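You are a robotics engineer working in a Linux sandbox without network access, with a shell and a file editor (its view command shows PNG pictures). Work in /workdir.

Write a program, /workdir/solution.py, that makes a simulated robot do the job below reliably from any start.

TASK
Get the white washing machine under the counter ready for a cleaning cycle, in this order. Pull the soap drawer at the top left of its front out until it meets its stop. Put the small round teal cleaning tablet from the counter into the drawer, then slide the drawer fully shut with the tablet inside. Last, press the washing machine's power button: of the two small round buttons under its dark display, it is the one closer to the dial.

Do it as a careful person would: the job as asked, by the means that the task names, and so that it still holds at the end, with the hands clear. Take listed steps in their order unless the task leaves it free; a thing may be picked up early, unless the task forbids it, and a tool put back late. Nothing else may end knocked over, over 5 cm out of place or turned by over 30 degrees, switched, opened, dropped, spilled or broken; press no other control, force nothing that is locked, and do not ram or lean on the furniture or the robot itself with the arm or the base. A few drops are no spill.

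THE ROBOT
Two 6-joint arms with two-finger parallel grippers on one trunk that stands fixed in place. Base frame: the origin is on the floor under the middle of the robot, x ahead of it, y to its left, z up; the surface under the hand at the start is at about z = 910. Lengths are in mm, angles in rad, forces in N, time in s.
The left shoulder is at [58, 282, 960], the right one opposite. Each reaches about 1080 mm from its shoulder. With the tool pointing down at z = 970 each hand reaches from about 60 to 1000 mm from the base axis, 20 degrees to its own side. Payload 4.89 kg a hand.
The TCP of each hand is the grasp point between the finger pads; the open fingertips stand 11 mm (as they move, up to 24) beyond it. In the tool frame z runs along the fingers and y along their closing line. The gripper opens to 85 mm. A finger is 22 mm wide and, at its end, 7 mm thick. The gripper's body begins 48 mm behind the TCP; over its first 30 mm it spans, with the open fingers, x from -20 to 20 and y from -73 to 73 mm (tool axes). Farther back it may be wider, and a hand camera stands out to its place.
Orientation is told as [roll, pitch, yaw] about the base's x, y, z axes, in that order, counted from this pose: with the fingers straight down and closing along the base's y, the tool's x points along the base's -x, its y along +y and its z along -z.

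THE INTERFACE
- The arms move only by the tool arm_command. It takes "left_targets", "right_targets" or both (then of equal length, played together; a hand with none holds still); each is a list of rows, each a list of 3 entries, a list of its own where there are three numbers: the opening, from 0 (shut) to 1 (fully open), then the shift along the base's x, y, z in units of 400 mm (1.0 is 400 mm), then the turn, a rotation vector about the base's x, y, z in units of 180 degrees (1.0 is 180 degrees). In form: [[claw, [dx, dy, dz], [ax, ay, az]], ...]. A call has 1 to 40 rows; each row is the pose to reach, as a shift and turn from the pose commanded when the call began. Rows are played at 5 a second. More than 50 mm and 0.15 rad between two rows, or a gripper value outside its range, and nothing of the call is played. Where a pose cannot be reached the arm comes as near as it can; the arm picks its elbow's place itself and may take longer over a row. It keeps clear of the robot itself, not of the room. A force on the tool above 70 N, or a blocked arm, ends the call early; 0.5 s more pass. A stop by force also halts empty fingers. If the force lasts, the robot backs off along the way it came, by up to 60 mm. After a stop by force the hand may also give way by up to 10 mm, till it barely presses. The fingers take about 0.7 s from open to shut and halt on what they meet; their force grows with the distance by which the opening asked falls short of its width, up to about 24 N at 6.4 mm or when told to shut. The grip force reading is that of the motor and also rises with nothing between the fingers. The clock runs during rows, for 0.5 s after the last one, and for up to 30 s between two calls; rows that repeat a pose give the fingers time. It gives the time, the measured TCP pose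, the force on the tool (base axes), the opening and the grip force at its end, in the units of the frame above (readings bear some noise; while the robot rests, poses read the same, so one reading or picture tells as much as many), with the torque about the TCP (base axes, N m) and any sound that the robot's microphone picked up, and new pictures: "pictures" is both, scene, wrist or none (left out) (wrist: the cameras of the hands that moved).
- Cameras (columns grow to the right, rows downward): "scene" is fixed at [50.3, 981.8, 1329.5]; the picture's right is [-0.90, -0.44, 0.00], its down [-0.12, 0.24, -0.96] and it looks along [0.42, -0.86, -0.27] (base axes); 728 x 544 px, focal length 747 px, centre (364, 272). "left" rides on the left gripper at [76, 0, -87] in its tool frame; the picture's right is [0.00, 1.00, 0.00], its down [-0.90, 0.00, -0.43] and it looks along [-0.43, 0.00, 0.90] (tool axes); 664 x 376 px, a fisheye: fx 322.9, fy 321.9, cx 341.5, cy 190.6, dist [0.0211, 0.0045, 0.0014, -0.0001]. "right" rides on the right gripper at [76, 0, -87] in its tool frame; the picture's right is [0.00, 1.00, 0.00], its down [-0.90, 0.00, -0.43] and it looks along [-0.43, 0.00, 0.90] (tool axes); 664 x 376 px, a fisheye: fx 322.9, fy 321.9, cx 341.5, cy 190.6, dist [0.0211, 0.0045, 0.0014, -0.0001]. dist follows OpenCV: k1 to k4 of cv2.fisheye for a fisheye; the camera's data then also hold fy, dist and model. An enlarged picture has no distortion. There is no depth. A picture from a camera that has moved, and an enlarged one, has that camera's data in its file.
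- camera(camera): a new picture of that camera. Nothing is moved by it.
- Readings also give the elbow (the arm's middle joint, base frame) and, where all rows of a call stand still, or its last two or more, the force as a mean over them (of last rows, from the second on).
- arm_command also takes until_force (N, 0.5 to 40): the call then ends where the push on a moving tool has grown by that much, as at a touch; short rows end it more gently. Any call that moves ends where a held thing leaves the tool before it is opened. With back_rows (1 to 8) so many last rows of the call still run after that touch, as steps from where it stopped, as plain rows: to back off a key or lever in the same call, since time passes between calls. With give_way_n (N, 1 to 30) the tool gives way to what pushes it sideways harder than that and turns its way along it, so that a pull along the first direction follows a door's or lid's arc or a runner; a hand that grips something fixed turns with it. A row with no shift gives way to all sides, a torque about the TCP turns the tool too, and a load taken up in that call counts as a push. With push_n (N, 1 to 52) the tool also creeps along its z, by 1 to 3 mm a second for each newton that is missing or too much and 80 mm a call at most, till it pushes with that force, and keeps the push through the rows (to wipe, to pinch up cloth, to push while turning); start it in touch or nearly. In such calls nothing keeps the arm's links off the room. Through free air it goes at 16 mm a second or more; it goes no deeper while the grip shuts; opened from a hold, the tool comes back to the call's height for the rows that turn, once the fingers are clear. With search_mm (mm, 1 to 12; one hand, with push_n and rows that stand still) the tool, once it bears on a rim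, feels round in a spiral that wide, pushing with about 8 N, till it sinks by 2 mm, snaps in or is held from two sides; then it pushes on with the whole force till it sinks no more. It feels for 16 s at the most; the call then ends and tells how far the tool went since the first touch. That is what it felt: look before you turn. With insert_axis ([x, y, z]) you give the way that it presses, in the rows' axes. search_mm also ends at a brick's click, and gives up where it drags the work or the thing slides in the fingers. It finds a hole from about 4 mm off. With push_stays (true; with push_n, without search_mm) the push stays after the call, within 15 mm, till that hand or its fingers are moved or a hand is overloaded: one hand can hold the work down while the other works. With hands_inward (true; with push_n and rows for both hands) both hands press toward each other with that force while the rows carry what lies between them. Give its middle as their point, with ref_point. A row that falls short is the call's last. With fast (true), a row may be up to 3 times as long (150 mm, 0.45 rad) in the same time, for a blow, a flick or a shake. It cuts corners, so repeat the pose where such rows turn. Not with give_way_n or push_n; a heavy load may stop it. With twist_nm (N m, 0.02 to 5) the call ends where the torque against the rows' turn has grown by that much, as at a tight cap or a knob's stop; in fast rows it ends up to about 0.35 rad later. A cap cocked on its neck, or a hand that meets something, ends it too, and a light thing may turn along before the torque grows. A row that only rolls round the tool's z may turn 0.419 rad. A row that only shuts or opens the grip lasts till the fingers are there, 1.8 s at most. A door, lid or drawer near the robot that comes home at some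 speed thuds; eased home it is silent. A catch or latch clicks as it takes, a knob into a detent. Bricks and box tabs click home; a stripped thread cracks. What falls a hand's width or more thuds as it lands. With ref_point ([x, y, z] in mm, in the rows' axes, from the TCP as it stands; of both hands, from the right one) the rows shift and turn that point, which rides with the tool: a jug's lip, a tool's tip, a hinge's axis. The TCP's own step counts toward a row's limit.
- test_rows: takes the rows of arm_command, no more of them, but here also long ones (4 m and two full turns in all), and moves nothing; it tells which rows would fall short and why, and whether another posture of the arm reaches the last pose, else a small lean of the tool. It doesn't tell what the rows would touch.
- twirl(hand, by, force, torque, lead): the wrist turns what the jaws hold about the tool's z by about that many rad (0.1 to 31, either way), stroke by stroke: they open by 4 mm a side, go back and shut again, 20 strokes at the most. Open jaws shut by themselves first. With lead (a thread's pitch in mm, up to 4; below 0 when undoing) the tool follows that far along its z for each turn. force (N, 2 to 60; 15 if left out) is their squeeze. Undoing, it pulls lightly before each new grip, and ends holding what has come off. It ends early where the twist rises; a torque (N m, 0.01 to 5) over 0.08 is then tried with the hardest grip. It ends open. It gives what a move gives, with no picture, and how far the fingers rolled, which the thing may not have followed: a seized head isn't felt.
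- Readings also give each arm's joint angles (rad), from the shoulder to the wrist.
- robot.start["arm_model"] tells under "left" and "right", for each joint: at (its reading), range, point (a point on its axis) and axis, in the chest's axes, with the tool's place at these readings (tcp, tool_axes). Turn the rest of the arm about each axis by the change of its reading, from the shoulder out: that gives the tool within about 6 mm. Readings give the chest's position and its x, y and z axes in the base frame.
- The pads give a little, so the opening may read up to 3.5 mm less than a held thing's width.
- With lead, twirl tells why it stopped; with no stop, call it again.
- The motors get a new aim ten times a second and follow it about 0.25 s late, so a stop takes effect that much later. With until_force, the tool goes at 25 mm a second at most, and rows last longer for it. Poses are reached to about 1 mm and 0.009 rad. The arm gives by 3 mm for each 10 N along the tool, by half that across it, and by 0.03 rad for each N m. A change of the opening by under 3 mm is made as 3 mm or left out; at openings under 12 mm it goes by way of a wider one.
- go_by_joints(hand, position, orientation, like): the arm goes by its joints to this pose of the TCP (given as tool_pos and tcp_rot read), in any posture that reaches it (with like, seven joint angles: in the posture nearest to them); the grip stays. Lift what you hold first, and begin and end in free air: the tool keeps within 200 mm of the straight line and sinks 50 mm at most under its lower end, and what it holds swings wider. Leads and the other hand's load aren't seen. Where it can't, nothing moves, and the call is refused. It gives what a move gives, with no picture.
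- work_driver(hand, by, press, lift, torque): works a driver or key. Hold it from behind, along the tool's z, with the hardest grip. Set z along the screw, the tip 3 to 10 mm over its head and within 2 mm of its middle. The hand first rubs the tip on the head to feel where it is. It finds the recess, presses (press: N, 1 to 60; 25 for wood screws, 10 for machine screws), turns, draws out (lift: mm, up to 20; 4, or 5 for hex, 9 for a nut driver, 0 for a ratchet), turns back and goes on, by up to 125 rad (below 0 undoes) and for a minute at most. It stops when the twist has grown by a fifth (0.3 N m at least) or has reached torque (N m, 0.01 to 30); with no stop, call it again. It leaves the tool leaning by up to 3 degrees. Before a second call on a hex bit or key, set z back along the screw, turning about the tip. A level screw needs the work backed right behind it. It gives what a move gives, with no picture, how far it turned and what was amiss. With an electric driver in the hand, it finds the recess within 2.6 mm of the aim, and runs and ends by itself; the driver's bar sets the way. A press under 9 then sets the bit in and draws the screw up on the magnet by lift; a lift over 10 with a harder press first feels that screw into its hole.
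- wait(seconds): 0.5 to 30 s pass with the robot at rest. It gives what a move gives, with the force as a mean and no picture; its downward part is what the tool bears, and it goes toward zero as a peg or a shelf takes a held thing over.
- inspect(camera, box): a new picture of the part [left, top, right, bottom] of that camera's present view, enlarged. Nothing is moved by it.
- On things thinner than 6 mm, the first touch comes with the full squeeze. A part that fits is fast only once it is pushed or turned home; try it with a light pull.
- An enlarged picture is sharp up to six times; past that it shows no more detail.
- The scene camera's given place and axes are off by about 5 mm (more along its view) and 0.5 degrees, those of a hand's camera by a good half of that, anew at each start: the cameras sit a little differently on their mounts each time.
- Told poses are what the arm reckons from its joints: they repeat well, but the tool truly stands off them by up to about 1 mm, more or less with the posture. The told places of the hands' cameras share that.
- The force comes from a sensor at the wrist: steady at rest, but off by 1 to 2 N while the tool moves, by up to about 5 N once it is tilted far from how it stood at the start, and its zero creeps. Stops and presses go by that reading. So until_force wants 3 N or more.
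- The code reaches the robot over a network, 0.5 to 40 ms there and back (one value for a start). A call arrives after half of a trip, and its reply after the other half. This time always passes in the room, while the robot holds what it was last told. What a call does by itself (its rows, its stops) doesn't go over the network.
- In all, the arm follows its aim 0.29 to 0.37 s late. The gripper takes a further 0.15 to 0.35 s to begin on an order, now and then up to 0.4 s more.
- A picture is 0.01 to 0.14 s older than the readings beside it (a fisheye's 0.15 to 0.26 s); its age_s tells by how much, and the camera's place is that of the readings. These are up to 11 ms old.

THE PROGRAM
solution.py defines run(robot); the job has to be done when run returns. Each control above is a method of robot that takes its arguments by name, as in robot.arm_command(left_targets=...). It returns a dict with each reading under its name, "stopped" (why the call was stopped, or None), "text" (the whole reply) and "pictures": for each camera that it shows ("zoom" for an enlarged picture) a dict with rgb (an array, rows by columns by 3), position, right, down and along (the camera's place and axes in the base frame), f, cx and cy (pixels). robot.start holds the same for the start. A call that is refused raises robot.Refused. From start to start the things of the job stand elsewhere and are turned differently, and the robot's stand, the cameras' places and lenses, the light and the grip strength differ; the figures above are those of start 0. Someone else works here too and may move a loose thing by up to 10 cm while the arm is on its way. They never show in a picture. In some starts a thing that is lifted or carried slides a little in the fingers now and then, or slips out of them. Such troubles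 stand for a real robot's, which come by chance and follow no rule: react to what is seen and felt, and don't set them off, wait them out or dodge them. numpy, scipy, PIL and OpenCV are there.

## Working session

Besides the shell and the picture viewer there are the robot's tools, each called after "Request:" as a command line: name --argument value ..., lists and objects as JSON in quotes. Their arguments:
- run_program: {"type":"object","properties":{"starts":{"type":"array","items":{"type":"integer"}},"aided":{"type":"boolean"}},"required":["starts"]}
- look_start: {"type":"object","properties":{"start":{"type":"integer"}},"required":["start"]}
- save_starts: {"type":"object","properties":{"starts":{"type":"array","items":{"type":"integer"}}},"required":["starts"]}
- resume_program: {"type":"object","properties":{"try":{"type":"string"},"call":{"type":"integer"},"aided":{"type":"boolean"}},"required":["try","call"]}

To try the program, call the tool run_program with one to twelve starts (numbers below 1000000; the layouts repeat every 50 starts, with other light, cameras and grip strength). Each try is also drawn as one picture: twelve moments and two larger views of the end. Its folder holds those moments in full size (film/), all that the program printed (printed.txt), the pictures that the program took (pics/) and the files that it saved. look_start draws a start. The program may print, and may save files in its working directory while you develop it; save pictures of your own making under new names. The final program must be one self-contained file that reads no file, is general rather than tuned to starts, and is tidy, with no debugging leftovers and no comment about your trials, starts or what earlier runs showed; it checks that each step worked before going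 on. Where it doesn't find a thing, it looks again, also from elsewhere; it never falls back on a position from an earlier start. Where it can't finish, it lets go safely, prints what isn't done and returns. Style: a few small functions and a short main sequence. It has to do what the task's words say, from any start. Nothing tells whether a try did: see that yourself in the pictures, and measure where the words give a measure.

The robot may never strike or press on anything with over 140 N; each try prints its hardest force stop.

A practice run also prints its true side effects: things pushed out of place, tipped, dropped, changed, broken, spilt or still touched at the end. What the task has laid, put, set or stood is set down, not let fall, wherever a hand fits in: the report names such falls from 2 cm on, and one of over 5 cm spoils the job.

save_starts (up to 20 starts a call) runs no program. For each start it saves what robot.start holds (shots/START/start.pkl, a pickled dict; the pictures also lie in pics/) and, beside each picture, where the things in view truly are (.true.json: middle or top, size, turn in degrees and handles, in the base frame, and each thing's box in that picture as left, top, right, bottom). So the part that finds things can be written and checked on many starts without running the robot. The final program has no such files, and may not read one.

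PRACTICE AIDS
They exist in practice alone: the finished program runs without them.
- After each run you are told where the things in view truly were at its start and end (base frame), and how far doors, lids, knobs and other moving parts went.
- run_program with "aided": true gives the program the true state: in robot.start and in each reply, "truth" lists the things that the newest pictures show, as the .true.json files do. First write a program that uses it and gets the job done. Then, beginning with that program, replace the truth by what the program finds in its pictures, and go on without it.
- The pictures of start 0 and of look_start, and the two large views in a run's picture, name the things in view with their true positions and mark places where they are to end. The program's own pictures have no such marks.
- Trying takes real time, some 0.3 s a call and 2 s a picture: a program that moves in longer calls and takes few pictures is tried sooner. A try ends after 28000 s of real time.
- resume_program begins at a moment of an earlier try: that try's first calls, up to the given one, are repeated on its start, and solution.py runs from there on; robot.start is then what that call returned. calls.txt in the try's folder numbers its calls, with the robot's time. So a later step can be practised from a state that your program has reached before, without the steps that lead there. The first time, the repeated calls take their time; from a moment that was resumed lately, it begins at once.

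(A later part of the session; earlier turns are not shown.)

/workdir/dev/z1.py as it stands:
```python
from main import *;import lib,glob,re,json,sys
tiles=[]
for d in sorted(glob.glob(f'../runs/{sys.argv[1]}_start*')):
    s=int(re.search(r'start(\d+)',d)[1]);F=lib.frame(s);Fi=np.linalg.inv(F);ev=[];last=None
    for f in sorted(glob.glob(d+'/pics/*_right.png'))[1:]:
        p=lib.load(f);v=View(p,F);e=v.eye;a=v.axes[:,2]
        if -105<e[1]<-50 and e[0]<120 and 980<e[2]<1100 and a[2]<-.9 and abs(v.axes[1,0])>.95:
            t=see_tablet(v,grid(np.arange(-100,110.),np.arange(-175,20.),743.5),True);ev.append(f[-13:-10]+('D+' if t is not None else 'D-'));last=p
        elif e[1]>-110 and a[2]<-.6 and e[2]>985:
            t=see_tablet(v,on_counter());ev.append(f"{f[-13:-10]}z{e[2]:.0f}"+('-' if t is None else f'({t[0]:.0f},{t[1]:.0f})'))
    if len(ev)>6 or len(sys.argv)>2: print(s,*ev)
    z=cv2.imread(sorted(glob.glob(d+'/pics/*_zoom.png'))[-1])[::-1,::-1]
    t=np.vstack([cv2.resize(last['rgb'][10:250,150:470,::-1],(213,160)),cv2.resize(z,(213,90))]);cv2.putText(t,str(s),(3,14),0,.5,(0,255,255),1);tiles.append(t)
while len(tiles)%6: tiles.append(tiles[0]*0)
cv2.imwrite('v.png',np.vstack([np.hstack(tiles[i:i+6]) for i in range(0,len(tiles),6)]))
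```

View /workdir/dev/v645.png

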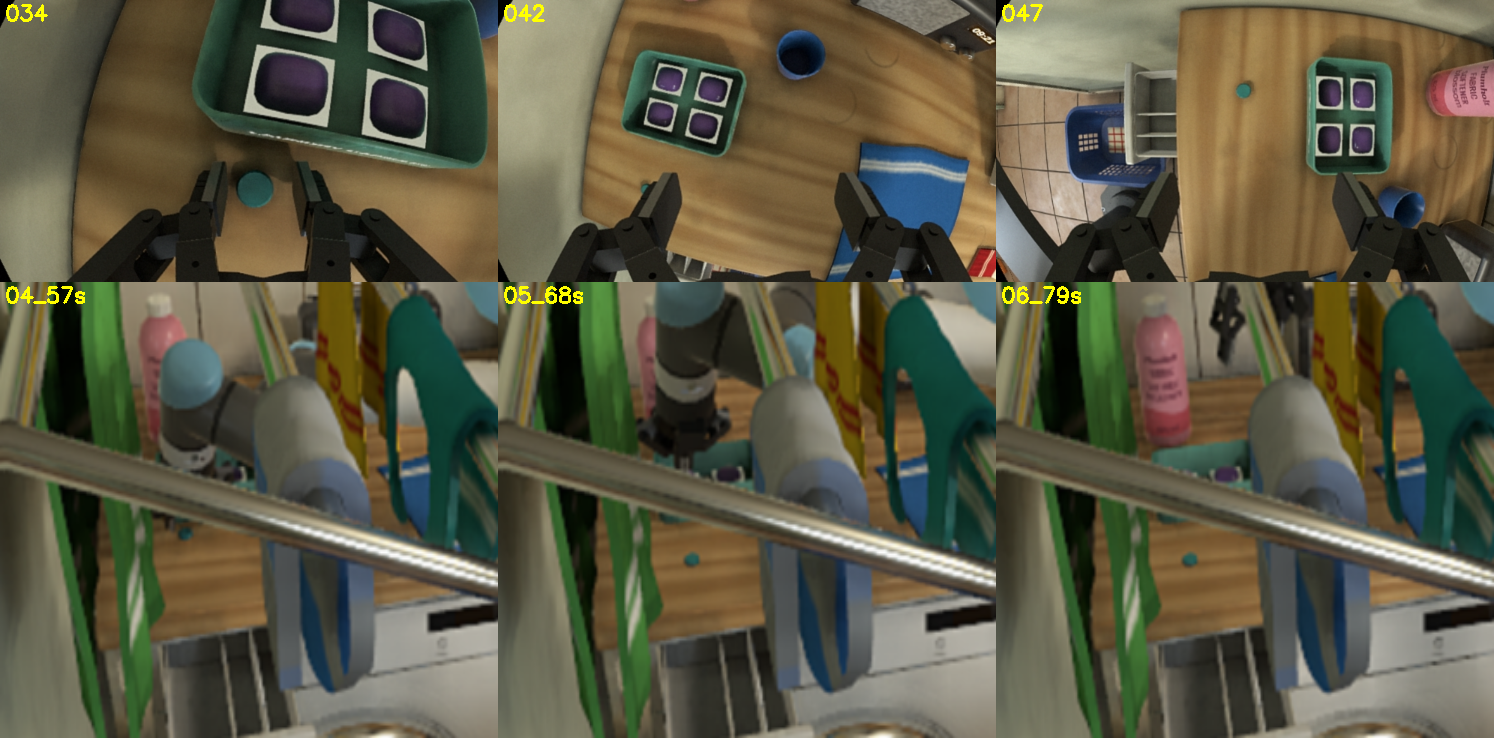

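Request:
run_program --starts '[730,740,721,738,720,705,701,704,715,719]'

```text
start 730: the program ran to its end; ended at 133 s after 52 calls; force stops 0; side effects: none; picture: runs/030_start730/film.png
truly, at the start (base frame, mm): washing machine soap drawer middle [1048.0, -121.0, 770.0], slid to 0.0 (shut 0.0, open 200.0); cleaning tablet middle [1017.0, -195.0, 913.0], turned 36.0 degrees; washing machine power button middle [752.0, -299.0, 760.0], slid to -0.0 (shut 0.0, open 2.0); baby bib middle [481.0, 239.0, 1356.0], its own corners [[420.0, 278.0, 1318.0], [518.0, 185.0, 1310.0], [552.0, 195.0, 1343.0], [440.0, 304.0, 1333.0]], 26% lying open; flannel middle [764.0, -440.0, 913.0], its own corners [[739.0, -251.0, 913.0], [580.0, -456.0, 913.0], [785.0, -620.0, 913.0], [945.0, -415.0, 913.0]], 100% lying open; duster middle [687.0, 33.0, 1317.0], its own corners [[603.0, 93.0, 1228.0], [734.0, -39.0, 1233.0], [771.0, -15.0, 1221.0], [630.0, 103.0, 1228.0]], 18% lying open; washing machine start button middle [678.0, -374.0, 760.0], slid to -0.0 (shut 0.0, open 2.0)
truly, at the end (base frame, mm): washing machine soap drawer middle [1048.0, -121.0, 770.0], slid to 0.0 (shut 0.0, open 200.0); washing machine power button middle [752.0, -299.0, 760.0], slid to -0.0 (shut 0.0, open 2.0); washing machine program dial middle [856.0, -184.0, 776.0], turned to 0.0 degrees (shut 0.0, open 315.0); washing machine start button middle [678.0, -374.0, 760.0], slid to -0.0 (shut 0.0, open 2.0); flannel middle [764.0, -440.0, 913.0], its own corners [[739.0, -251.0, 913.0], [580.0, -456.0, 913.0], [785.0, -620.0, 913.0], [945.0, -415.0, 913.0]], 100% lying open; wool sock middle [455.0, 432.0, 1393.0], its own corners [[401.0, 470.0, 1379.0],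 [501.0, 381.0, 1323.0], [491.0, 421.0, 1364.0], [442.0, 472.0, 1354.0]], 24% lying open; duster middle [687.0, 33.0, 1317.0], its own corners [[603.0, 93.0, 1228.0], [734.0, -39.0, 1233.0], [771.0, -15.0, 1221.0], [630.0, 103.0, 1228.0]], 18% lying open
truly, parts that move: washing machine soap drawer slides from 0 (shut) to 200 (open) mm: 0 at the start, 0 to 200 on the way, 0 at the end; washing machine power button slides from 0 (shut) to 2 (open) mm: -0 at the start, -0 to 1.7 on the way, -0 at the end; washing machine start button slides from 0 (shut) to 2 (open) mm: -0 at the start, -0 to -0 on the way, -0 at the end; washing machine program dial turns from 0 (shut) to 315 (open) degrees: 0 at the start, 0 to 0 on the way, 0 at the end; washing machine door turns from 0 (shut) to 130 (open) degrees: 0 at the start, 0 to 0 on the way, 0 at the end; radio volume knob turns from 0 (shut) to 270 (open) degrees: 0 at the start, 0 to 0 on the way, 0 at the end; radio tuning knob turns from 0 (shut) to 270 (open) degrees: 0 at the start, 0 to 0 on the way, 0 at the end; tumble dryer water tank slides from 0 (shut) to 200 (open) mm: 0 at the start, 0 to 0 on the way, 0 at the end
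The tablet is in the shut drawer and the washing machine is switched on.

start 740: the program ran to its end; ended at 113 s after 50 calls; force stops 0; side effects: none; picture: runs/030_start740/film.png
truly, at the start (base frame, mm): washing machine soap drawer middle [756.0, -927.0, 770.0], slid to 0.0 (shut 0.0, open 200.0); cleaning tablet middle [503.0, -812.0, 913.0], turned -24.0 degrees; washing machine power button middle [420.0, -844.0, 760.0], slid to -0.0 (shut 0.0, open 2.0); flannel middle [329.0, -951.0, 913.0], its own corners [[445.0, -800.0, 913.0], [187.0, -833.0, 913.0], [216.0, -1094.0, 913.0], [475.0, -1062.0, 913.0]], 100% lying open; towel warmer door middle [-71.0, -1057.0, 1109.0], turned to 0.0 degrees (shut 0.0, open 110.0); wool sock middle [-74.0, -892.0, 913.0], its own corners [[-141.0, -835.0, 913.0], [-173.0, -971.0, 913.0], [58.0, -911.0, 913.0], [60.0, -839.0, 913.0]], 100% lying open; baby bib middle [609.0, -271.0, 1356.0], its own corners [[594.0, -201.0, 1318.0], [597.0, -335.0, 1310.0], [628.0, -352.0, 1343.0], [626.0, -197.0, 1333.0]], 25% lying open; wool sock middle [728.0, -116.0, 1393.0], its own corners [[716.0, -51.0, 1379.0], [724.0, -185.0, 1323.0], [745.0, -150.0, 1364.0], [746.0, -79.0, 1354.0]], 24% lying open; tumble dryer water tank middle [108.0, -898.0, 768.0], slid to 0.0 (shut 0.0, open 200.0); washing machine start button middle [315.0, -844.0, 760.0], slid to -0.0 (shut 0.0, open 2.0); wash-house light switch middle [915.0, -10.0, 1151.0], turned to 10.0 degrees (shut -10.0, open 10.0)
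truly, at the end (base frame, mm): washing machine soap drawer middle [756.0, -927.0, 770.0], slid to -0.0 (shut 0.0, open 200.0); washing machine power button middle [420.0, -844.0, 760.0], slid to -0.0 (shut 0.0, open 2.0); washing machine program dial middle [575.0, -836.0, 776.0], turned to 0.0 degrees (shut 0.0, open 315.0); washing machine start button middle [315.0, -844.0, 760.0], slid to -0.0 (shut 0.0, open 2.0); flannel middle [329.0, -951.0, 913.0], its own corners [[445.0, -800.0, 913.0], [187.0, -833.0, 913.0], [216.0, -1094.0, 913.0], [475.0, -1062.0, 913.0]], 100% lying open; capsule tub middle [750.0, -876.0, 935.0], turned -180.0 degrees; dosing cup middle [610.0, -976.0, 940.0], turned 180.0 degrees; laundry pod middle [785.0, -849.0, 924.0], turned -180.0 degrees; laundry pod middle [785.0, -904.0, 924.0], turned -180.0 degrees; duster middle [609.0, -562.0, 1317.0], its own corners [[592.0, -460.0, 1228.0], [591.0, -646.0, 1233.0], [634.0, -655.0, 1221.0], [619.0, -473.0, 1228.0]], 18% lying open
truly, parts that move: washing machine soap drawer slides from 0 (shut) to 200 (open) mm: 0 at the start, 0 to 200 on the way, -0 at the end; washing machine power button slides from 0 (shut) to 2 (open) mm: -0 at the start, -0 to 1.7 on the way, -0 at the end; towel warmer door turns from 0 (shut) to 110 (open) degrees: 0 at the start, 0 to 0 on the way, 0 at the end; tumble dryer water tank slides from 0 (shut) to 200 (open) mm: 0 at the start, 0 to 0 on the way, 0 at the end; washing machine start button slides from 0 (shut) to 2 (open) mm: -0 at the start, -0 to -0 on the way, -0 at the end; wash-house light switch turns from -10 (shut) to 10 (open) degrees: 10 at the start, 10 to 10 on the way, 10 at the end; washing machine program dial turns from 0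 (shut) to 315 (open) degrees: 0 at the start, 0 to 0 on the way, 0 at the end; washing machine door turns from 0 (shut) to 130 (open) degrees: 0 at the start, 0 to 0 on the way, 0 at the end
The tablet is in the shut drawer and the washing machine is switched on.

start 721: the program ran to its end; ended at 114 s after 53 calls; force stops 0; side effects: none; picture: runs/030_start721/film.png
truly, at the start (base frame, mm): washing machine soap drawer middle [978.0, -50.0, 770.0], slid to 0.0 (shut 0.0, open 200.0); cleaning tablet middle [827.0, -169.0, 913.0], turned -70.0 degrees; washing machine power button middle [681.0, -229.0, 760.0], slid to -0.0 (shut 0.0, open 2.0); baby bib middle [410.0, 309.0, 1356.0], its own corners [[350.0, 349.0, 1318.0], [447.0, 256.0, 1310.0], [481.0, 266.0, 1343.0], [370.0, 375.0, 1333.0]], 26% lying open; duster middle [616.0, 104.0, 1317.0], its own corners [[532.0, 164.0, 1228.0], [663.0, 32.0, 1233.0], [700.0, 56.0, 1221.0], [560.0, 174.0, 1228.0]], 18% lying open; wool sock middle [385.0, 503.0, 1393.0], its own corners [[330.0, 541.0, 1379.0], [430.0, 452.0, 1323.0], [421.0, 492.0, 1364.0], [371.0, 542.0, 1354.0]], 24% lying open; hand towel middle [648.0, 413.0, 1368.0], its own corners [[522.0, 520.0, 1238.0], [741.0, 306.0, 1215.0], [773.0, 304.0, 1243.0], [550.0, 524.0, 1219.0]], 11% lying open; flannel middle [693.0, -369.0, 913.0], its own corners [[669.0, -180.0, 913.0], [509.0, -386.0, 913.0], [715.0, -550.0, 913.0], [874.0, -344.0, 913.0]], 100% lying open
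truly, at the end (base frame, mm): washing machine soap drawer middle [978.0, -50.0, 770.0], slid to 0.0 (shut 0.0, open 200.0); washing machine power button middle [681.0, -229.0, 760.0], slid to -0.0 (shut 0.0, open 2.0); baby bib middle [410.0, 309.0, 1356.0], its own corners [[350.0, 349.0, 1318.0], [447.0, 256.0, 1310.0], [481.0, 266.0, 1343.0], [370.0, 375.0, 1333.0]], 26% lying open; washing machine program dial middle [785.0, -113.0, 776.0], turned to 0.0 degrees (shut 0.0, open 315.0); washing machine start button middle [607.0, -303.0, 760.0], slid to -0.0 (shut 0.0, open 2.0); wool sock middle [385.0, 503.0, 1393.0], its own corners [[330.0, 541.0, 1379.0], [430.0, 452.0, 1323.0], [421.0, 492.0, 1364.0], [371.0, 542.0, 1354.0]], 24% lying open; flannel middle [693.0, -369.0, 913.0], its own corners [[669.0, -180.0, 913.0], [509.0, -386.0, 913.0], [715.0, -550.0, 913.0], [874.0, -344.0, 913.0]], 100% lying open; duster middle [616.0, 104.0, 1317.0], its own corners [[532.0, 164.0, 1228.0], [663.0, 32.0, 1233.0], [700.0, 56.0, 1221.0], [560.0, 174.0, 1228.0]], 18% lying open
truly, parts that move: washing machine soap drawer slides from 0 (shut) to 200 (open) mm: 0 at the start, 0 to 200 on the way, 0 at the end; washing machine power button slides from 0 (shut) to 2 (open) mm: -0 at the start, -0 to 1.6 on the way, -0 at the end; washing machine program dial turns from 0 (shut) to 315 (open) degrees: 0 at the start, 0 to 0 on the way, 0 at the end; washing machine start button slides from 0 (shut) to 2 (open) mm: -0 at the start, -0 to -0 on the way, -0 at the end; washing machine door turns from 0 (shut) to 130 (open) degrees: 0 at the start, 0 to 0 on the way, 0 at the end; radio volume knob turns from 0 (shut) to 270 (open) degrees: 0 at the start, 0 to 0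 on the way, 0 at the end; radio tuning knob turns from 0 (shut) to 270 (open) degrees: 0 at the start, 0 to 0 on the way, 0 at the end; tumble dryer water tank slides from 0 (shut) to 200 (open) mm: 0 at the start, 0 to 0 on the way, 0 at the end
The tablet is in the shut drawer and the washing machine is switched on.

start 738: the program ran to its end; ended at 166 s after 64 calls; force stops 0; side effects: none; picture: runs/030_start738/film.png
truly, at the start (base frame, mm): washing machine soap drawer middle [1013.0, -86.0, 770.0], slid to 0.0 (shut 0.0, open 200.0); cleaning tablet middle [1091.0, -273.0, 913.0], turned 75.0 degrees; baby bib middle [446.0, 274.0, 1356.0], its own corners [[385.0, 314.0, 1318.0], [482.0, 221.0, 1310.0], [516.0, 231.0, 1343.0], [405.0, 339.0, 1333.0]], 25% lying open; duster middle [651.0, 68.0, 1317.0], its own corners [[568.0, 129.0, 1228.0], [698.0, -3.0, 1233.0], [735.0, 21.0, 1221.0], [595.0, 139.0, 1228.0]], 18% lying open; flannel middle [729.0, -405.0, 913.0], its own corners [[704.0, -216.0, 913.0], [544.0, -421.0, 913.0], [750.0, -585.0, 913.0], [910.0, -379.0, 913.0]], 100% lying open; wool sock middle [420.0, 468.0, 1393.0], its own corners [[366.0, 505.0, 1379.0], [466.0, 416.0, 1323.0], [456.0, 456.0, 1364.0], [406.0, 507.0, 1354.0]], 24% lying open; hand towel middle [683.0, 377.0, 1368.0], its own corners [[557.0, 485.0, 1238.0], [776.0, 270.0, 1215.0], [808.0, 268.0, 1243.0], [585.0, 489.0, 1219.0]], 11% lying open
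truly, at the end (base frame, mm): washing machine soap drawer middle [1013.0, -86.0, 770.0], slid to -0.0 (shut 0.0, open 200.0); washing machine power button middle [717.0, -264.0, 760.0], slid to -0.0 (shut 0.0, open 2.0); baby bib middle [446.0, 274.0, 1356.0], its own corners [[385.0, 314.0, 1318.0], [482.0, 221.0, 1310.0], [516.0, 231.0, 1343.0], [405.0, 339.0, 1333.0]], 25% lying open; washing machine program dial middle [821.0, -149.0, 776.0], turned to 0.0 degrees (shut 0.0, open 315.0); washing machine start button middle [643.0, -338.0, 760.0], slid to -0.0 (shut 0.0, open 2.0); flannel middle [729.0, -405.0, 913.0], its own corners [[704.0, -216.0, 913.0], [544.0, -421.0, 913.0], [750.0, -585.0, 913.0], [910.0, -379.0, 913.0]], 100% lying open; wool sock middle [420.0, 468.0, 1393.0], its own corners [[366.0, 505.0, 1379.0], [466.0, 416.0, 1323.0], [456.0, 456.0, 1364.0], [406.0, 507.0, 1354.0]], 24% lying open; duster middle [651.0, 68.0, 1317.0], its own corners [[568.0, 129.0, 1228.0], [698.0, -3.0, 1233.0], [735.0, 21.0, 1221.0], [595.0, 139.0, 1228.0]], 18% lying open
truly, parts that move: washing machine soap drawer slides from 0 (shut) to 200 (open) mm: 0 at the start, 0 to 200 on the way, -0 at the end; washing machine program dial turns from 0 (shut) to 315 (open) degrees: 0 at the start, 0 to 0 on the way, 0 at the end; washing machine power button slides from 0 (shut) to 2 (open) mm: -0 at the start, -0 to 1.2 on the way, -0 at the end; washing machine start button slides from 0 (shut) to 2 (open) mm: -0 at the start, -0 to -0 on the way, -0 at the end; washing machine door turns from 0 (shut) to 130 (open) degrees: 0 at the start, 0 to 0 on the way, 0 at the end; radio volume knob turns from 0 (shut) to 270 (open) degrees: 0 at the start, 0 to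 0 on the way, 0 at the end; radio tuning knob turns from 0 (shut) to 270 (open) degrees: 0 at the start, 0 to 0 on the way, 0 at the end; tumble dryer water tank slides from 0 (shut) to 200 (open) mm: 0 at the start, 0 to 0 on the way, 0 at the end
The tablet is in the shut drawer and the washing machine is switched on.

start 720: the program ran to its end; ended at 110 s after 50 calls; force stops 0; side effects: none; picture: runs/030_start720/film.png
truly, at the start (base frame, mm): washing machine soap drawer middle [1013.0, -86.0, 770.0], slid to 0.0 (shut 0.0, open 200.0); cleaning tablet middle [944.0, -101.0, 913.0], turned -173.0 degrees; washing machine power button middle [717.0, -264.0, 760.0], slid to -0.0 (shut 0.0, open 2.0); baby bib middle [446.0, 274.0, 1356.0], its own corners [[385.0, 314.0, 1318.0], [482.0, 221.0, 1310.0], [516.0, 231.0, 1343.0], [405.0, 339.0, 1333.0]], 25% lying open; duster middle [651.0, 68.0, 1317.0], its own corners [[568.0, 129.0, 1228.0], [698.0, -3.0, 1233.0], [735.0, 21.0, 1221.0], [595.0, 139.0, 1228.0]], 18% lying open; wool sock middle [420.0, 468.0, 1393.0], its own corners [[366.0, 505.0, 1379.0], [466.0, 416.0, 1323.0], [456.0, 456.0, 1364.0], [406.0, 507.0, 1354.0]], 24% lying open; flannel middle [729.0, -405.0, 913.0], its own corners [[704.0, -216.0, 913.0], [544.0, -421.0, 913.0], [750.0, -585.0, 913.0], [910.0, -379.0, 913.0]], 100% lying open; hand towel middle [683.0, 377.0, 1368.0], its own corners [[557.0, 485.0, 1238.0], [776.0, 270.0, 1215.0], [808.0, 268.0, 1243.0], [585.0, 489.0, 1219.0]], 11% lying open
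truly, at the end (base frame, mm): washing machine soap drawer middle [1013.0, -86.0, 770.0], slid to -0.0 (shut 0.0, open 200.0); cleaning tablet middle [1061.0, -57.0, 744.0], turned -176.0 degrees; washing machine power button middle [717.0, -264.0, 760.0], slid to -0.0 (shut 0.0, open 2.0); baby bib middle [446.0, 274.0, 1356.0], its own corners [[385.0, 314.0, 1318.0], [482.0, 221.0, 1310.0], [516.0, 231.0, 1343.0], [405.0, 339.0, 1333.0]], 25% lying open; washing machine program dial middle [821.0, -149.0, 776.0], turned to 0.0 degrees (shut 0.0, open 315.0); washing machine start button middle [643.0, -338.0, 760.0], slid to -0.0 (shut 0.0, open 2.0); wool sock middle [420.0, 468.0, 1393.0], its own corners [[366.0, 505.0, 1379.0], [466.0, 416.0, 1323.0], [456.0, 456.0, 1364.0], [406.0, 507.0, 1354.0]], 24% lying open; flannel middle [729.0, -405.0, 913.0], its own corners [[704.0, -216.0, 913.0], [544.0, -421.0, 913.0], [750.0, -585.0, 913.0], [910.0, -379.0, 913.0]], 100% lying open; duster middle [651.0, 68.0, 1317.0], its own corners [[568.0, 129.0, 1228.0], [698.0, -3.0, 1233.0], [735.0, 21.0, 1221.0], [595.0, 139.0, 1228.0]], 18% lying open
truly, parts that move: washing machine soap drawer slides from 0 (shut) to 200 (open) mm: 0 at the start, 0 to 200 on the way, -0 at the end; washing machine power button slides from 0 (shut) to 2 (open) mm: -0 at the start, -0 to 1.8 on the way, -0 at the end; washing machine program dial turns from 0 (shut) to 315 (open) degrees: 0 at the start, 0 to 0 on the way, 0 at the end; washing machine start button slides from 0 (shut) to 2 (open) mm: -0 at the start, -0 to -0 on the way, -0 at the end; washing machine door turns from 0 (shut) to 130 (open) degrees: 0 at the start, 0 to 0 on the way, 0 at the end; radio volume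 knob turns from 0 (shut) to 270 (open) degrees: 0 at the start, 0 to 0 on the way, 0 at the end; radio tuning knob turns from 0 (shut) to 270 (open) degrees: 0 at the start, 0 to 0 on the way, 0 at the end; tumble dryer water tank slides from 0 (shut) to 200 (open) mm: 0 at the start, 0 to 0 on the way, 0 at the end
The tablet is in the shut drawer and the washing machine is switched on.

start 705: the program ran to its end; ended at 144 s after 68 calls; force stops 0; side effects: none; picture: runs/030_start705/film.png
truly, at the start (base frame, mm): washing machine soap drawer middle [978.0, -121.0, 770.0], slid to 0.0 (shut 0.0, open 200.0); cleaning tablet middle [797.0, -225.0, 913.0], turned 44.0 degrees; washing machine power button middle [681.0, -299.0, 760.0], slid to -0.0 (shut 0.0, open 2.0); baby bib middle [410.0, 239.0, 1356.0], its own corners [[350.0, 278.0, 1318.0], [447.0, 185.0, 1310.0], [481.0, 195.0, 1343.0], [370.0, 304.0, 1333.0]], 26% lying open; duster middle [616.0, 33.0, 1317.0], its own corners [[532.0, 93.0, 1228.0], [663.0, -39.0, 1233.0], [700.0, -15.0, 1221.0], [560.0, 103.0, 1228.0]], 18% lying open; flannel middle [693.0, -440.0, 913.0], its own corners [[669.0, -251.0, 913.0], [509.0, -457.0, 913.0], [715.0, -620.0, 913.0], [874.0, -415.0, 913.0]], 100% lying open; hand towel middle [648.0, 342.0, 1368.0], its own corners [[522.0, 450.0, 1238.0], [741.0, 235.0, 1215.0], [773.0, 233.0, 1243.0], [550.0, 454.0, 1219.0]], 11% lying open; towel warmer door middle [485.0, -798.0, 1109.0], turned to 0.0 degrees (shut 0.0, open 110.0); wool sock middle [367.0, -683.0, 913.0], its own corners [[279.0, -690.0, 913.0], [352.0, -809.0, 913.0], [473.0, -603.0, 913.0], [424.0, -551.0, 913.0]], 100% lying open; washing machine start button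 middle [607.0, -374.0, 760.0], slid to -0.0 (shut 0.0, open 2.0); tumble dryer water tank middle [500.0, -558.0, 768.0], slid to 0.0 (shut 0.0, open 200.0)
truly, at the end (base frame, mm): washing machine soap drawer middle [978.0, -121.0, 770.0], slid to -0.0 (shut 0.0, open 200.0); washing machine power button middle [681.0, -299.0, 760.0], slid to -0.0 (shut 0.0, open 2.0); baby bib middle [410.0, 239.0, 1356.0], its own corners [[350.0, 278.0, 1318.0], [447.0, 185.0, 1310.0], [481.0, 195.0, 1343.0], [370.0, 304.0, 1333.0]], 26% lying open; washing machine program dial middle [785.0, -184.0, 776.0], turned to 0.0 degrees (shut 0.0, open 315.0); washing machine start button middle [607.0, -374.0, 760.0], slid to -0.0 (shut 0.0, open 2.0); flannel middle [693.0, -440.0, 913.0], its own corners [[669.0, -251.0, 913.0], [509.0, -457.0, 913.0], [715.0, -620.0, 913.0], [874.0, -415.0, 913.0]], 100% lying open; laundry pod middle [921.0, -122.0, 924.0], turned -135.0 degrees; capsule tub middle [926.0, -78.0, 935.0], turned -135.0 degrees; dosing cup middle [898.0, -247.0, 940.0], turned -135.0 degrees; duster middle [616.0, 33.0, 1317.0], its own corners [[532.0, 93.0, 1228.0], [663.0, -39.0, 1233.0], [700.0, -15.0, 1221.0], [560.0, 103.0, 1228.0]], 18% lying open; laundry pod middle [971.0, -73.0, 924.0], turned -135.0 degrees
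truly, parts that move: washing machine soap drawer slides from 0 (shut) to 200 (open) mm: 0 at the start, 0 to 200 on the way, -0 at the end; washing machine power button slides from 0 (shut) to 2 (open) mm: -0 at the start, -0 to 1.7 on the way, -0 at the end; towel warmer door turns from 0 (shut) to 110 (open) degrees: 0 at the start, 0 to 0 on the way, 0 at the end; washing machine start button slides from 0 (shut) to 2 (open) mm: -0 at the start, -0 to -0 on the way, -0 at the end; tumble dryer water tank slides from 0 (shut) to 200 (open) mm: 0 at the start, 0 to 0 on the way, 0 at the end; washing machine program dial turns from 0 (shut) to 315 (open) degrees: 0 at the start, 0 to 0 on the way, 0 at the end; washing machine door turns from 0 (shut) to 130 (open) degrees: 0 at the start, 0 to 0 on the way, 0 at the end; radio volume knob turns from 0 (shut) to 270 (open) degrees: 0 at the start, 0 to 0 on the way, 0 at the end
The tablet is in the shut drawer and the washing machine is switched on.

start 701: the program ran to its end; ended at 138 s after 63 calls; force stops 0; side effects: none; picture: runs/030_start701/film.png
truly, at the start (base frame, mm): washing machine soap drawer middle [907.0, -121.0, 770.0], slid to 0.0 (shut 0.0, open 200.0); cleaning tablet middle [738.0, -291.0, 913.0], turned -13.0 degrees; washing machine power button middle [611.0, -300.0, 760.0], slid to -0.0 (shut 0.0, open 2.0); flannel middle [622.0, -440.0, 913.0], its own corners [[598.0, -251.0, 913.0], [438.0, -457.0, 913.0], [644.0, -621.0, 913.0], [803.0, -415.0, 913.0]], 100% lying open; dosing cup middle [829.0, -250.0, 940.0], turned -135.0 degrees; washing machine start button middle [536.0, -374.0, 760.0], slid to -0.0 (shut 0.0, open 2.0); laundry pod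 middle [814.0, -86.0, 924.0], turned -135.0 degrees; washing machine program dial middle [715.0, -184.0, 776.0], turned to 0.0 degrees (shut 0.0, open 315.0); duster middle [545.0, 33.0, 1317.0], its own corners [[462.0, 93.0, 1228.0], [592.0, -39.0, 1233.0], [629.0, -15.0, 1221.0], [489.0, 103.0, 1228.0]], 18% lying open; capsule tub middle [858.0, -80.0, 935.0], turned -135.0 degrees; radio tuning knob middle [843.0, -657.0, 966.0], turned to 0.0 degrees (shut 0.0, open 270.0)
truly, at the end (base frame, mm): washing machine soap drawer middle [907.0, -121.0, 770.0], slid to -0.0 (shut 0.0, open 200.0); cleaning tablet middle [960.0, -88.0, 744.0], turned -34.0 degrees; washing machine power button middle [611.0, -300.0, 760.0], slid to -0.0 (shut 0.0, open 2.0); washing machine program dial middle [715.0, -184.0, 776.0], turned to 0.0 degrees (shut 0.0, open 315.0); washing machine start button middle [536.0, -374.0, 760.0], slid to -0.0 (shut 0.0, open 2.0); flannel middle [622.0, -440.0, 913.0], its own corners [[598.0, -251.0, 913.0], [438.0, -457.0, 913.0], [644.0, -621.0, 913.0], [803.0, -415.0, 913.0]], 100% lying open; capsule tub middle [858.0, -80.0, 935.0], turned -135.0 degrees; dosing cup middle [829.0, -250.0, 940.0], turned -135.0 degrees; laundry pod middle [863.0, -36.0, 924.0], turned -135.0 degrees; laundry pod middle [902.0, -75.0, 924.0], turned -135.0 degrees; duster middle [545.0, 33.0, 1317.0], its own corners [[462.0, 93.0, 1228.0], [592.0, -39.0, 1233.0], [629.0, -15.0, 1221.0], [489.0, 103.0, 1228.0]], 18% lying open
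truly, parts that move: washing machine soap drawer slides from 0 (shut) to 200 (open) mm: 0 at the start, 0 to 200 on the way, -0 at the end; washing machine power button slides from 0 (shut) to 2 (open) mm: -0 at the start, -0 to 1.5 on the way, -0 at the end; washing machine start button slides from 0 (shut) to 2 (open) mm: -0 at the start, -0 to -0 on the way, -0 at the end; washing machine program dial turns from 0 (shut) to 315 (open) degrees: 0 at the start, 0 to 0 on the way, 0 at the end; radio tuning knob turns from 0 (shut) to 270 (open) degrees: 0 at the start, 0 to 0 on the way, 0 at the end; washing machine door turns from 0 (shut) to 130 (open) degrees: 0 at the start, 0 to 0 on the way, 0 at the end; radio volume knob turns from 0 (shut) to 270 (open) degrees: 0 at the start, 0 to 0 on the way, 0 at the end; tumble dryer water tank slides from 0 (shut) to 200 (open) mm: 0 at the start, 0 to 0 on the way, 0 at the end
The tablet is in the shut drawer and the washing machine is switched on.

start 704: the program ran to its end; ended at 117 s after 52 calls; force stops 0; side effects: none; picture: runs/030_start704/film.png
truly, at the start (base frame, mm): washing machine soap drawer middle [978.0, -121.0, 770.0], slid to 0.0 (shut 0.0, open 200.0); cleaning tablet middle [756.0, -264.0, 913.0], turned -9.0 degrees; washing machine power button middle [681.0, -299.0, 760.0], slid to -0.0 (shut 0.0, open 2.0); baby bib middle [410.0, 239.0, 1356.0], its own corners [[350.0, 277.0, 1317.0], [447.0, 185.0, 1310.0], [481.0, 196.0, 1342.0], [370.0, 305.0, 1334.0]], 28% lying open; duster middle [616.0, 33.0, 1317.0], its own corners [[532.0, 93.0, 1228.0], [663.0, -39.0, 1233.0], [700.0, -15.0, 1221.0], [560.0, 103.0, 1228.0]], 18% lying open; flannel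 middle [693.0, -440.0, 913.0], its own corners [[669.0, -251.0, 913.0], [509.0, -457.0, 913.0], [715.0, -620.0, 913.0], [874.0, -415.0, 913.0]], 100% lying open; hand towel middle [648.0, 342.0, 1368.0], its own corners [[522.0, 450.0, 1238.0], [741.0, 235.0, 1215.0], [773.0, 233.0, 1243.0], [550.0, 454.0, 1219.0]], 11% lying open; washing machine start button middle [607.0, -374.0, 760.0], slid to -0.0 (shut 0.0, open 2.0)
truly, at the end (base frame, mm): washing machine soap drawer middle [978.0, -121.0, 770.0], slid to -0.0 (shut 0.0, open 200.0); washing machine power button middle [681.0, -299.0, 760.0], slid to -0.0 (shut 0.0, open 2.0); baby bib middle [410.0, 239.0, 1356.0], its own corners [[350.0, 277.0, 1317.0], [447.0, 185.0, 1310.0], [481.0, 196.0, 1342.0], [370.0, 305.0, 1334.0]], 28% lying open; washing machine program dial middle [785.0, -184.0, 776.0], turned to 0.0 degrees (shut 0.0, open 315.0); washing machine start button middle [607.0, -374.0, 760.0], slid to -0.0 (shut 0.0, open 2.0); flannel middle [693.0, -440.0, 913.0], its own corners [[669.0, -251.0, 913.0], [509.0, -457.0, 913.0], [715.0, -620.0, 913.0], [874.0, -415.0, 913.0]], 100% lying open; duster middle [616.0, 33.0, 1317.0], its own corners [[532.0, 93.0, 1228.0], [663.0, -39.0, 1233.0], [700.0, -15.0, 1221.0], [560.0, 103.0, 1228.0]], 18% lying open; laundry pod middle [933.0, -133.0, 924.0], turned -135.0 degrees; capsule tub middle [938.0, -89.0, 935.0], turned -135.0 degrees; dosing cup middle [909.0, -259.0, 940.0], turned -135.0 degrees; laundry pod middle [943.0, -45.0, 924.0], turned -135.0 degrees; laundry pod middle [982.0, -84.0, 924.0], turned -135.0 degrees; hand towel middle [648.0, 342.0, 1368.0], its own corners [[522.0, 450.0, 1238.0], [741.0, 235.0, 1215.0], [773.0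, 233.0, 1243.0], [550.0, 454.0, 1219.0]], 11% lying open
truly, parts that move: washing machine soap drawer slides from 0 (shut) to 200 (open) mm: 0 at the start, 0 to 200 on the way, -0 at the end; washing machine power button slides from 0 (shut) to 2 (open) mm: -0 at the start, -0 to 2 on the way, -0 at the end; washing machine start button slides from 0 (shut) to 2 (open) mm: -0 at the start, -0 to -0 on the way, -0 at the end; washing machine program dial turns from 0 (shut) to 315 (open) degrees: 0 at the start, 0 to 0 on the way, 0 at the end; washing machine door turns from 0 (shut) to 130 (open) degrees: 0 at the start, 0 to 0 on the way, 0 at the end; radio volume knob turns from 0 (shut) to 270 (open) degrees: 0 at the start, 0 to 0 on the way, 0 at the end; radio tuning knob turns from 0 (shut) to 270 (open) degrees: 0 at the start, 0 to 0 on the way, 0 at the end; tumble dryer water tank slides from 0 (shut) to 200 (open) mm: 0 at the start, 0 to 0 on the way, 0 at the end
The tablet is in the shut drawer and the washing machine is switched on.

start 715: the program ran to its end; ended at 119 s after 53 calls; force stops 0; side effects: none; picture: runs/030_start715/film.png
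truly, at the start (base frame, mm): washing machine soap drawer middle [907.0, -121.0, 770.0], slid to 0.0 (shut 0.0, open 200.0); cleaning tablet middle [728.0, -207.0, 913.0], turned 26.0 degrees; washing machine power button middle [611.0, -299.0, 760.0], slid to -0.0 (shut 0.0, open 2.0); flannel middle [623.0, -440.0, 913.0], its own corners [[598.0, -251.0, 913.0], [438.0, -457.0, 913.0], [644.0, -620.0, 913.0], [804.0, -415.0, 913.0]], 100% lying open; duster middle [545.0, 33.0, 1317.0], its own corners [[462.0, 93.0, 1228.0], [592.0, -39.0, 1233.0], [629.0, -15.0, 1221.0], [489.0, 103.0, 1228.0]], 18% lying open; washing machine start button middle [537.0, -374.0, 760.0], slid to -0.0 (shut 0.0, open 2.0); wash-house light switch middle [371.0, 640.0, 1151.0], turned to 10.0 degrees (shut -10.0, open 10.0); dosing cup middle [844.0, -264.0, 940.0], turned -135.0 degrees
truly, at the end (base frame, mm): washing machine soap drawer middle [907.0, -121.0, 770.0], slid to -0.0 (shut 0.0, open 200.0); cleaning tablet middle [958.0, -90.0, 744.0], turned 16.0 degrees; washing machine power button middle [611.0, -299.0, 760.0], slid to -0.0 (shut 0.0, open 2.0); washing machine program dial middle [715.0, -184.0, 776.0], turned to 0.0 degrees (shut 0.0, open 315.0); washing machine start button middle [537.0, -374.0, 760.0], slid to -0.0 (shut 0.0, open 2.0); flannel middle [623.0, -440.0, 913.0], its own corners [[598.0, -251.0, 913.0], [438.0, -457.0, 913.0], [644.0, -620.0, 913.0], [804.0, -415.0, 913.0]], 100% lying open; capsule tub middle [872.0, -94.0, 935.0], turned -135.0 degrees; dosing cup middle [844.0, -264.0, 940.0], turned -135.0 degrees; baby bib middle [339.0, 239.0, 1356.0], its own corners [[279.0, 278.0, 1318.0], [376.0, 185.0, 1310.0], [410.0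, 195.0, 1343.0], [299.0, 304.0, 1333.0]], 25% lying open; duster middle [545.0, 33.0, 1317.0], its own corners [[462.0, 93.0, 1228.0], [592.0, -39.0, 1233.0], [629.0, -15.0, 1221.0], [489.0, 103.0, 1228.0]], 18% lying open; laundry pod middle [916.0, -89.0, 924.0], turned -135.0 degrees
truly, parts that move: washing machine soap drawer slides from 0 (shut) to 200 (open) mm: 0 at the start, 0 to 200 on the way, -0 at the end; washing machine power button slides from 0 (shut) to 2 (open) mm: -0 at the start, -0 to 1.4 on the way, -0 at the end; washing machine start button slides from 0 (shut) to 2 (open) mm: -0 at the start, -0 to -0 on the way, -0 at the end; wash-house light switch turns from -10 (shut) to 10 (open) degrees: 10 at the start, 10 to 10 on the way, 10 at the end; tumble dryer water tank slides from 0 (shut) to 200 (open) mm: 0 at the start, 0 to 0 on the way, 0 at the end; washing machine program dial turns from 0 (shut) to 315 (open) degrees: 0 at the start, 0 to 0 on the way, 0 at the end; washing machine door turns from 0 (shut) to 130 (open) degrees: 0 at the start, 0 to 0 on the way, 0 at the end; radio volume knob turns from 0 (shut) to 270 (open) degrees: 0 at the start, 0 to 0 on the way, 0 at the end
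The tablet is in the shut drawer and the washing machine is switched on.

start 719: the program ran to its end; ended at 113 s after 50 calls; force stops 0; side effects: none; picture: runs/030_start719/film.png
truly, at the start (base frame, mm): washing machine soap drawer middle [907.0, -121.0, 770.0], slid to 0.0 (shut 0.0, open 200.0); cleaning tablet middle [752.0, -279.0, 913.0], turned -157.0 degrees; washing machine power button middle [611.0, -299.0, 760.0], slid to -0.0 (shut 0.0, open 2.0); flannel middle [623.0, -440.0, 913.0], its own corners [[598.0, -251.0, 913.0], [438.0, -457.0, 913.0], [644.0, -620.0, 913.0], [804.0, -415.0, 913.0]], 100% lying open; baby bib middle [339.0, 239.0, 1356.0], its own corners [[279.0, 278.0, 1318.0], [376.0, 185.0, 1310.0], [410.0, 195.0, 1343.0], [299.0, 304.0, 1333.0]], 25% lying open; washing machine start button middle [537.0, -374.0, 760.0], slid to -0.0 (shut 0.0, open 2.0); dosing cup middle [846.0, -266.0, 940.0], turned -135.0 degrees; duster middle [545.0, 33.0, 1317.0], its own corners [[462.0, 93.0, 1228.0], [592.0, -39.0, 1233.0], [629.0, -15.0, 1221.0], [489.0, 103.0, 1228.0]], 18% lying open; towel warmer door middle [415.0, -798.0, 1109.0], turned to 0.0 degrees (shut 0.0, open 110.0)
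truly, at the end (base frame, mm): washing machine soap drawer middle [907.0, -121.0, 770.0], slid to 0.0 (shut 0.0, open 200.0); cleaning tablet middle [955.0, -95.0, 744.0], turned -168.0 degrees; washing machine power button middle [611.0, -299.0, 760.0], slid to -0.0 (shut 0.0, open 2.0); washing machine program dial middle [715.0, -184.0, 776.0], turned to 0.0 degrees (shut 0.0, open 315.0); washing machine start button middle [537.0, -374.0, 760.0], slid to -0.0 (shut 0.0, open 2.0); flannel middle [623.0, -440.0, 913.0], its own corners [[598.0, -251.0, 913.0], [438.0, -457.0, 913.0], [644.0, -620.0, 913.0], [804.0, -415.0, 913.0]], 100% lying open; laundry pod middle [869.0, -141.0, 924.0], turned -135.0 degrees; capsule tub middle [874.0, -96.0, 935.0], turned -135.0 degrees; dosing cup middle [846.0, -266.0, 940.0], turned -135.0 degrees; laundry pod middle [880.0, -52.0, 924.0], turned -135.0 degrees; baby bib middle [339.0, 239.0, 1356.0], its own corners [[279.0, 278.0, 1318.0], [376.0, 185.0, 1310.0], [410.0, 195.0, 1343.0], [299.0, 304.0, 1333.0]], 25% lying open; duster middle [545.0, 33.0, 1317.0], its own corners [[462.0, 93.0, 1228.0], [592.0, -39.0, 1233.0], [629.0, -15.0, 1221.0], [489.0, 103.0, 1228.0]], 18% lying open; laundry pod middle [919.0, -91.0, 924.0], turned -135.0 degrees
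truly, parts that move: washing machine soap drawer slides from 0 (shut) to 200 (open) mm: 0 at the start, 0 to 200 on the way, 0 at the end; washing machine power button slides from 0 (shut) to 2 (open) mm: -0 at the start, -0 to 1.3 on the way, -0 at the end; washing machine start button slides from 0 (shut) to 2 (open) mm: -0 at the start, -0 to -0 on the way, -0 at the end; towel warmer door turns from 0 (shut) to 110 (open) degrees: 0 at the start, 0 to 0 on the way, 0 at the end; washing machine program dial turns from 0 (shut) to 315 (open) degrees: 0 at the start, 0 to 0 on the way, 0 at the end; washing machine door turns from 0 (shut) to 130 (open) degrees: 0 at the start, 0 to 0 on the way, 0 at the end; radio volume knob turns from 0 (shut) to 270 (open) degrees: 0 at the start, 0 to 0 on the way, 0 at the end; radio tuning knob turns from 0 (shut) to 270 (open) degrees: 0 at the start, 0 to 0 on the way, 0 at the end
The tablet is in the shut drawer and the washing machine is switched on.
```

```bash
cd /workdir/dev && md5sum ../solution.py main.py && python3 z1.py 030 all; for s in 738 705 701 730; do echo "== $s"; awk '{printf "%s:%s:%s ", $1,$2,substr($4,1,3)} END{print ""}' ../runs/030_start$s/calls.txt; done
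```

```text
5e9c6068142029ca0df2b111b0aa0a76  ../solution.py
5e9c6068142029ca0df2b111b0aa0a76  main.py
701 024z1265(250,103) 026z1200(246,108) 029z1140(245,108) 034z1021(244,198) 038z1265(245,191) 040z1200(244,190) 042z1139(242,191) 047z1021(245,192) 062D+
704 024z1265(263,49) 026z1200(262,50) 029z1140(261,50) 034z1021(260,50) 049D+
705 023z1265- 025z1252(204,52) 027z1199(203,52) 030z1140(205,49) 035z1021(204,47) 043z1266- 045z1252(187,37) 047z1199(190,39) 050z1140(189,36) 055z1020(187,35) 069D+
715 024z1268- 026z1265(191,38) 029z1200(194,39) 031z1140(194,39) 036z1021(192,39) 050D+
719 023z1266(221,107) 025z1200(224,106) 027z1140(223,104) 032z1021(223,105) 046D+
720 023z1251(64,67) 025z1200(63,65) 027z1160(63,66) 032z1041(64,66) 046D+
721 024z1266- 026z1251(198,82) 028z1200(200,83) 031z1138(196,82) 036z1022(198,84) 049D+
730 023z1252(82,134) 025z1200(79,132) 029z1169(78,134) 034z1050(78,134) 050D+
738 023z1253(82,291) 025z1191(81,293) 029z1122(82,292) 039z1252(163,209) 041z1199(164,209) 045z1159(162,210) 050z1042(163,210) 065D+
740 023z1266(257,-11) 025z1200(258,-10) 027z1140(257,-10) 032z1021(257,-9) 046D+
== 738
1:2.7:arm 2:5.5:arm 3:5.5:cam 4:6.5:arm 5:6.5:cam 6:6.5:ins 7:10.5:arm 8:11.7:arm 9:14.6:arm 10:15.6:arm 11:17.3:arm 12:19.4:arm 13:27.4:arm 14:28.4:arm 15:30.1:arm 16:31.2:arm 17:41.3:arm 18:41.4:cam 19:43.0:arm 20:43.0:cam 21:54.8:arm 22:56.9:arm 23:57.0:cam 24:63.4:arm 25:66.8:arm 26:75.5:arm 27:77.0:arm 28:80.6:arm 29:83.2:arm 30:83.2:cam 31:84.6:arm 32:84.6:cam 33:94.0:arm 34:95.8:arm 35:95.8:cam 36:100.9:arm 37:104.3:arm 38:105.3:arm 39:105.3:cam 40:107.0:arm 41:110.0:arm 42:111.8:arm 43:112.9:arm 44:116.2:arm 45:123.1:arm 46:124.0:arm 47:125.8:arm 48:134.4:arm 49:135.3:arm 50:135.4:cam 51:139.8:arm 52:140.9:arm 53:150.8:arm 54:152.0:arm 55:155.9:arm 56:156.0:cam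 57:156.0:ins 58:158.0:arm 59:159.2:arm 60:163.1:arm 61:164.2:arm 62:166.2:arm 63:166.2:cam 64:166.2:ins 
== 705
1:2.5:arm 2:5.9:arm 3:5.9:cam 4:6.8:arm 5:6.8:cam 6:6.8:ins 7:10.6:arm 8:11.6:arm 9:14.5:arm 10:15.3:arm 11:16.9:arm 12:18.9:arm 13:26.8:arm 14:27.6:arm 15:30.0:arm 16:31.0:arm 17:38.6:arm 18:38.6:cam 19:40.6:arm 20:40.6:cam 21:43.0:arm 22:43.0:cam 23:48.0:arm 24:48.0:cam 25:52.9:arm 26:56.1:arm 27:57.1:arm 28:57.1:cam 29:59.8:arm 30:62.6:arm 31:64.0:arm 32:65.4:arm 33:68.3:arm 34:68.3:cam 35:70.0:arm 36:70.0:cam 37:71.6:arm 38:71.6:cam 39:74.6:arm 40:74.6:cam 41:79.5:arm 42:83.0:arm 43:83.8:arm 44:83.8:cam 45:85.6:arm 46:88.4:arm 47:91.4:arm 48:94.4:arm 49:102.0:arm 50:102.8:arm 51:104.4:arm 52:113.2:arm 53:114.0:arm 54:114.0:cam 55:118.6:arm 56:119.6:arm 57:129.5:arm 58:130.5:arm 59:135.0:arm 60:135.0:cam 61:135.0:ins 62:136.9:arm 63:137.9:arm 64:141.6:arm 65:142.6:arm 66:144.4:arm 67:144.4:cam 68:144.4:ins 
== 701
1:2.6:arm 2:5.9:arm 3:5.9:cam 4:6.8:arm 5:6.8:cam 6:6.8:ins 7:10.7:arm 8:11.8:arm 9:15.4:arm 10:16.3:arm 11:18.0:arm 12:20.1:arm 13:28.0:arm 14:28.8:arm 15:30.9:arm 16:32.0:arm 17:41.8:arm 18:44.1:arm 19:44.1:cam 20:46.2:arm 21:46.2:cam 22:49.2:arm 23:49.2:cam 24:54.1:arm 25:57.5:arm 26:58.4:arm 27:58.4:cam 28:61.3:arm 29:63.2:arm 30:63.2:cam 31:64.9:arm 32:64.9:cam 33:67.3:arm 34:67.3:cam 35:72.2:arm 36:75.7:arm 37:76.5:arm 38:76.5:cam 39:78.2:arm 40:81.1:arm 41:82.6:arm 42:84.5:arm 43:87.6:arm 44:95.1:arm 45:96.0:arm 46:97.6:arm 47:106.5:arm 48:107.4:arm 49:107.4:cam 50:112.1:arm 51:113.0:arm 52:122.8:arm 53:124.6:arm 54:128.4:arm 55:128.5:cam 56:128.5:ins 57:130.4:arm 58:131.6:arm 59:135.3:arm 60:136.4:arm 61:138.4:arm 62:138.5:cam 63:138.5:ins 
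== 730
1:2.6:arm 2:5.3:arm 3:5.3:cam 4:6.2:arm 5:6.2:cam 6:6.2:ins 7:10.2:arm 8:11.9:arm 9:15.4:arm 10:16.2:arm 11:18.1:arm 12:20.2:arm 13:28.1:arm 14:29.0:arm 15:31.1:arm 16:32.2:arm 17:40.6:arm 18:40.6:cam 19:42.4:arm 20:42.4:cam 21:51.8:arm 22:53.6:arm 23:53.6:cam 24:59.3:arm 25:62.9:arm 26:63.8:arm 27:63.8:cam 28:65.7:arm 29:69.0:arm 30:77.8:arm 31:79.9:arm 32:82.9:arm 33:89.2:arm 34:90.1:arm 35:92.0:arm 36:100.3:arm 37:101.2:arm 38:101.2:cam 39:106.2:arm 40:107.3:arm 41:117.2:arm 42:118.3:arm 43:122.0:arm 44:122.0:cam 45:122.1:ins 46:124.7:arm 47:125.8:arm 48:129.6:arm 49:130.7:arm 50:132.5:arm 51:132.6:cam 52:132.6:ins 
```

View /workdir/dev/v.png

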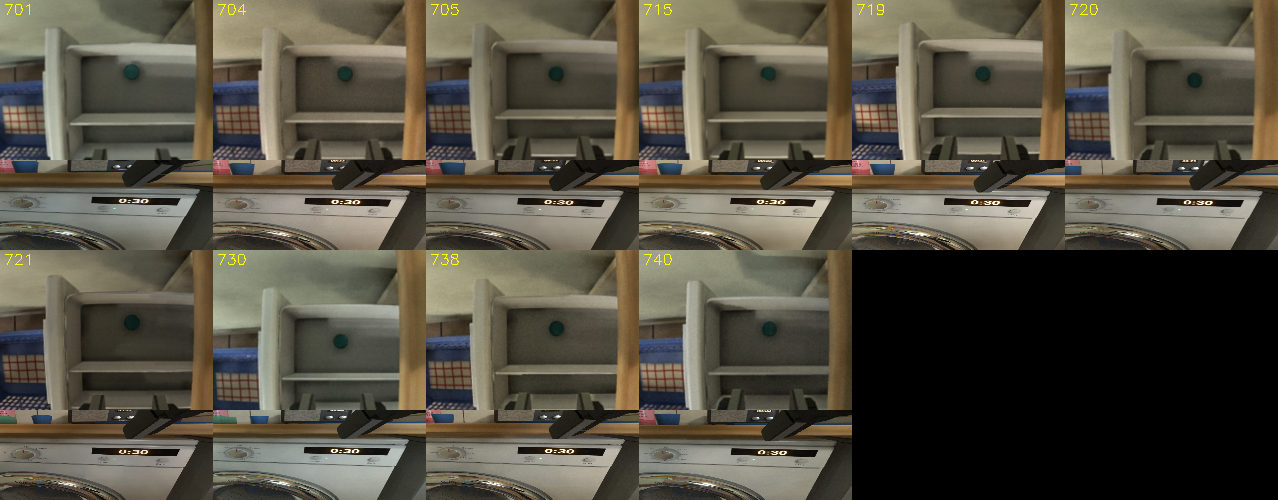

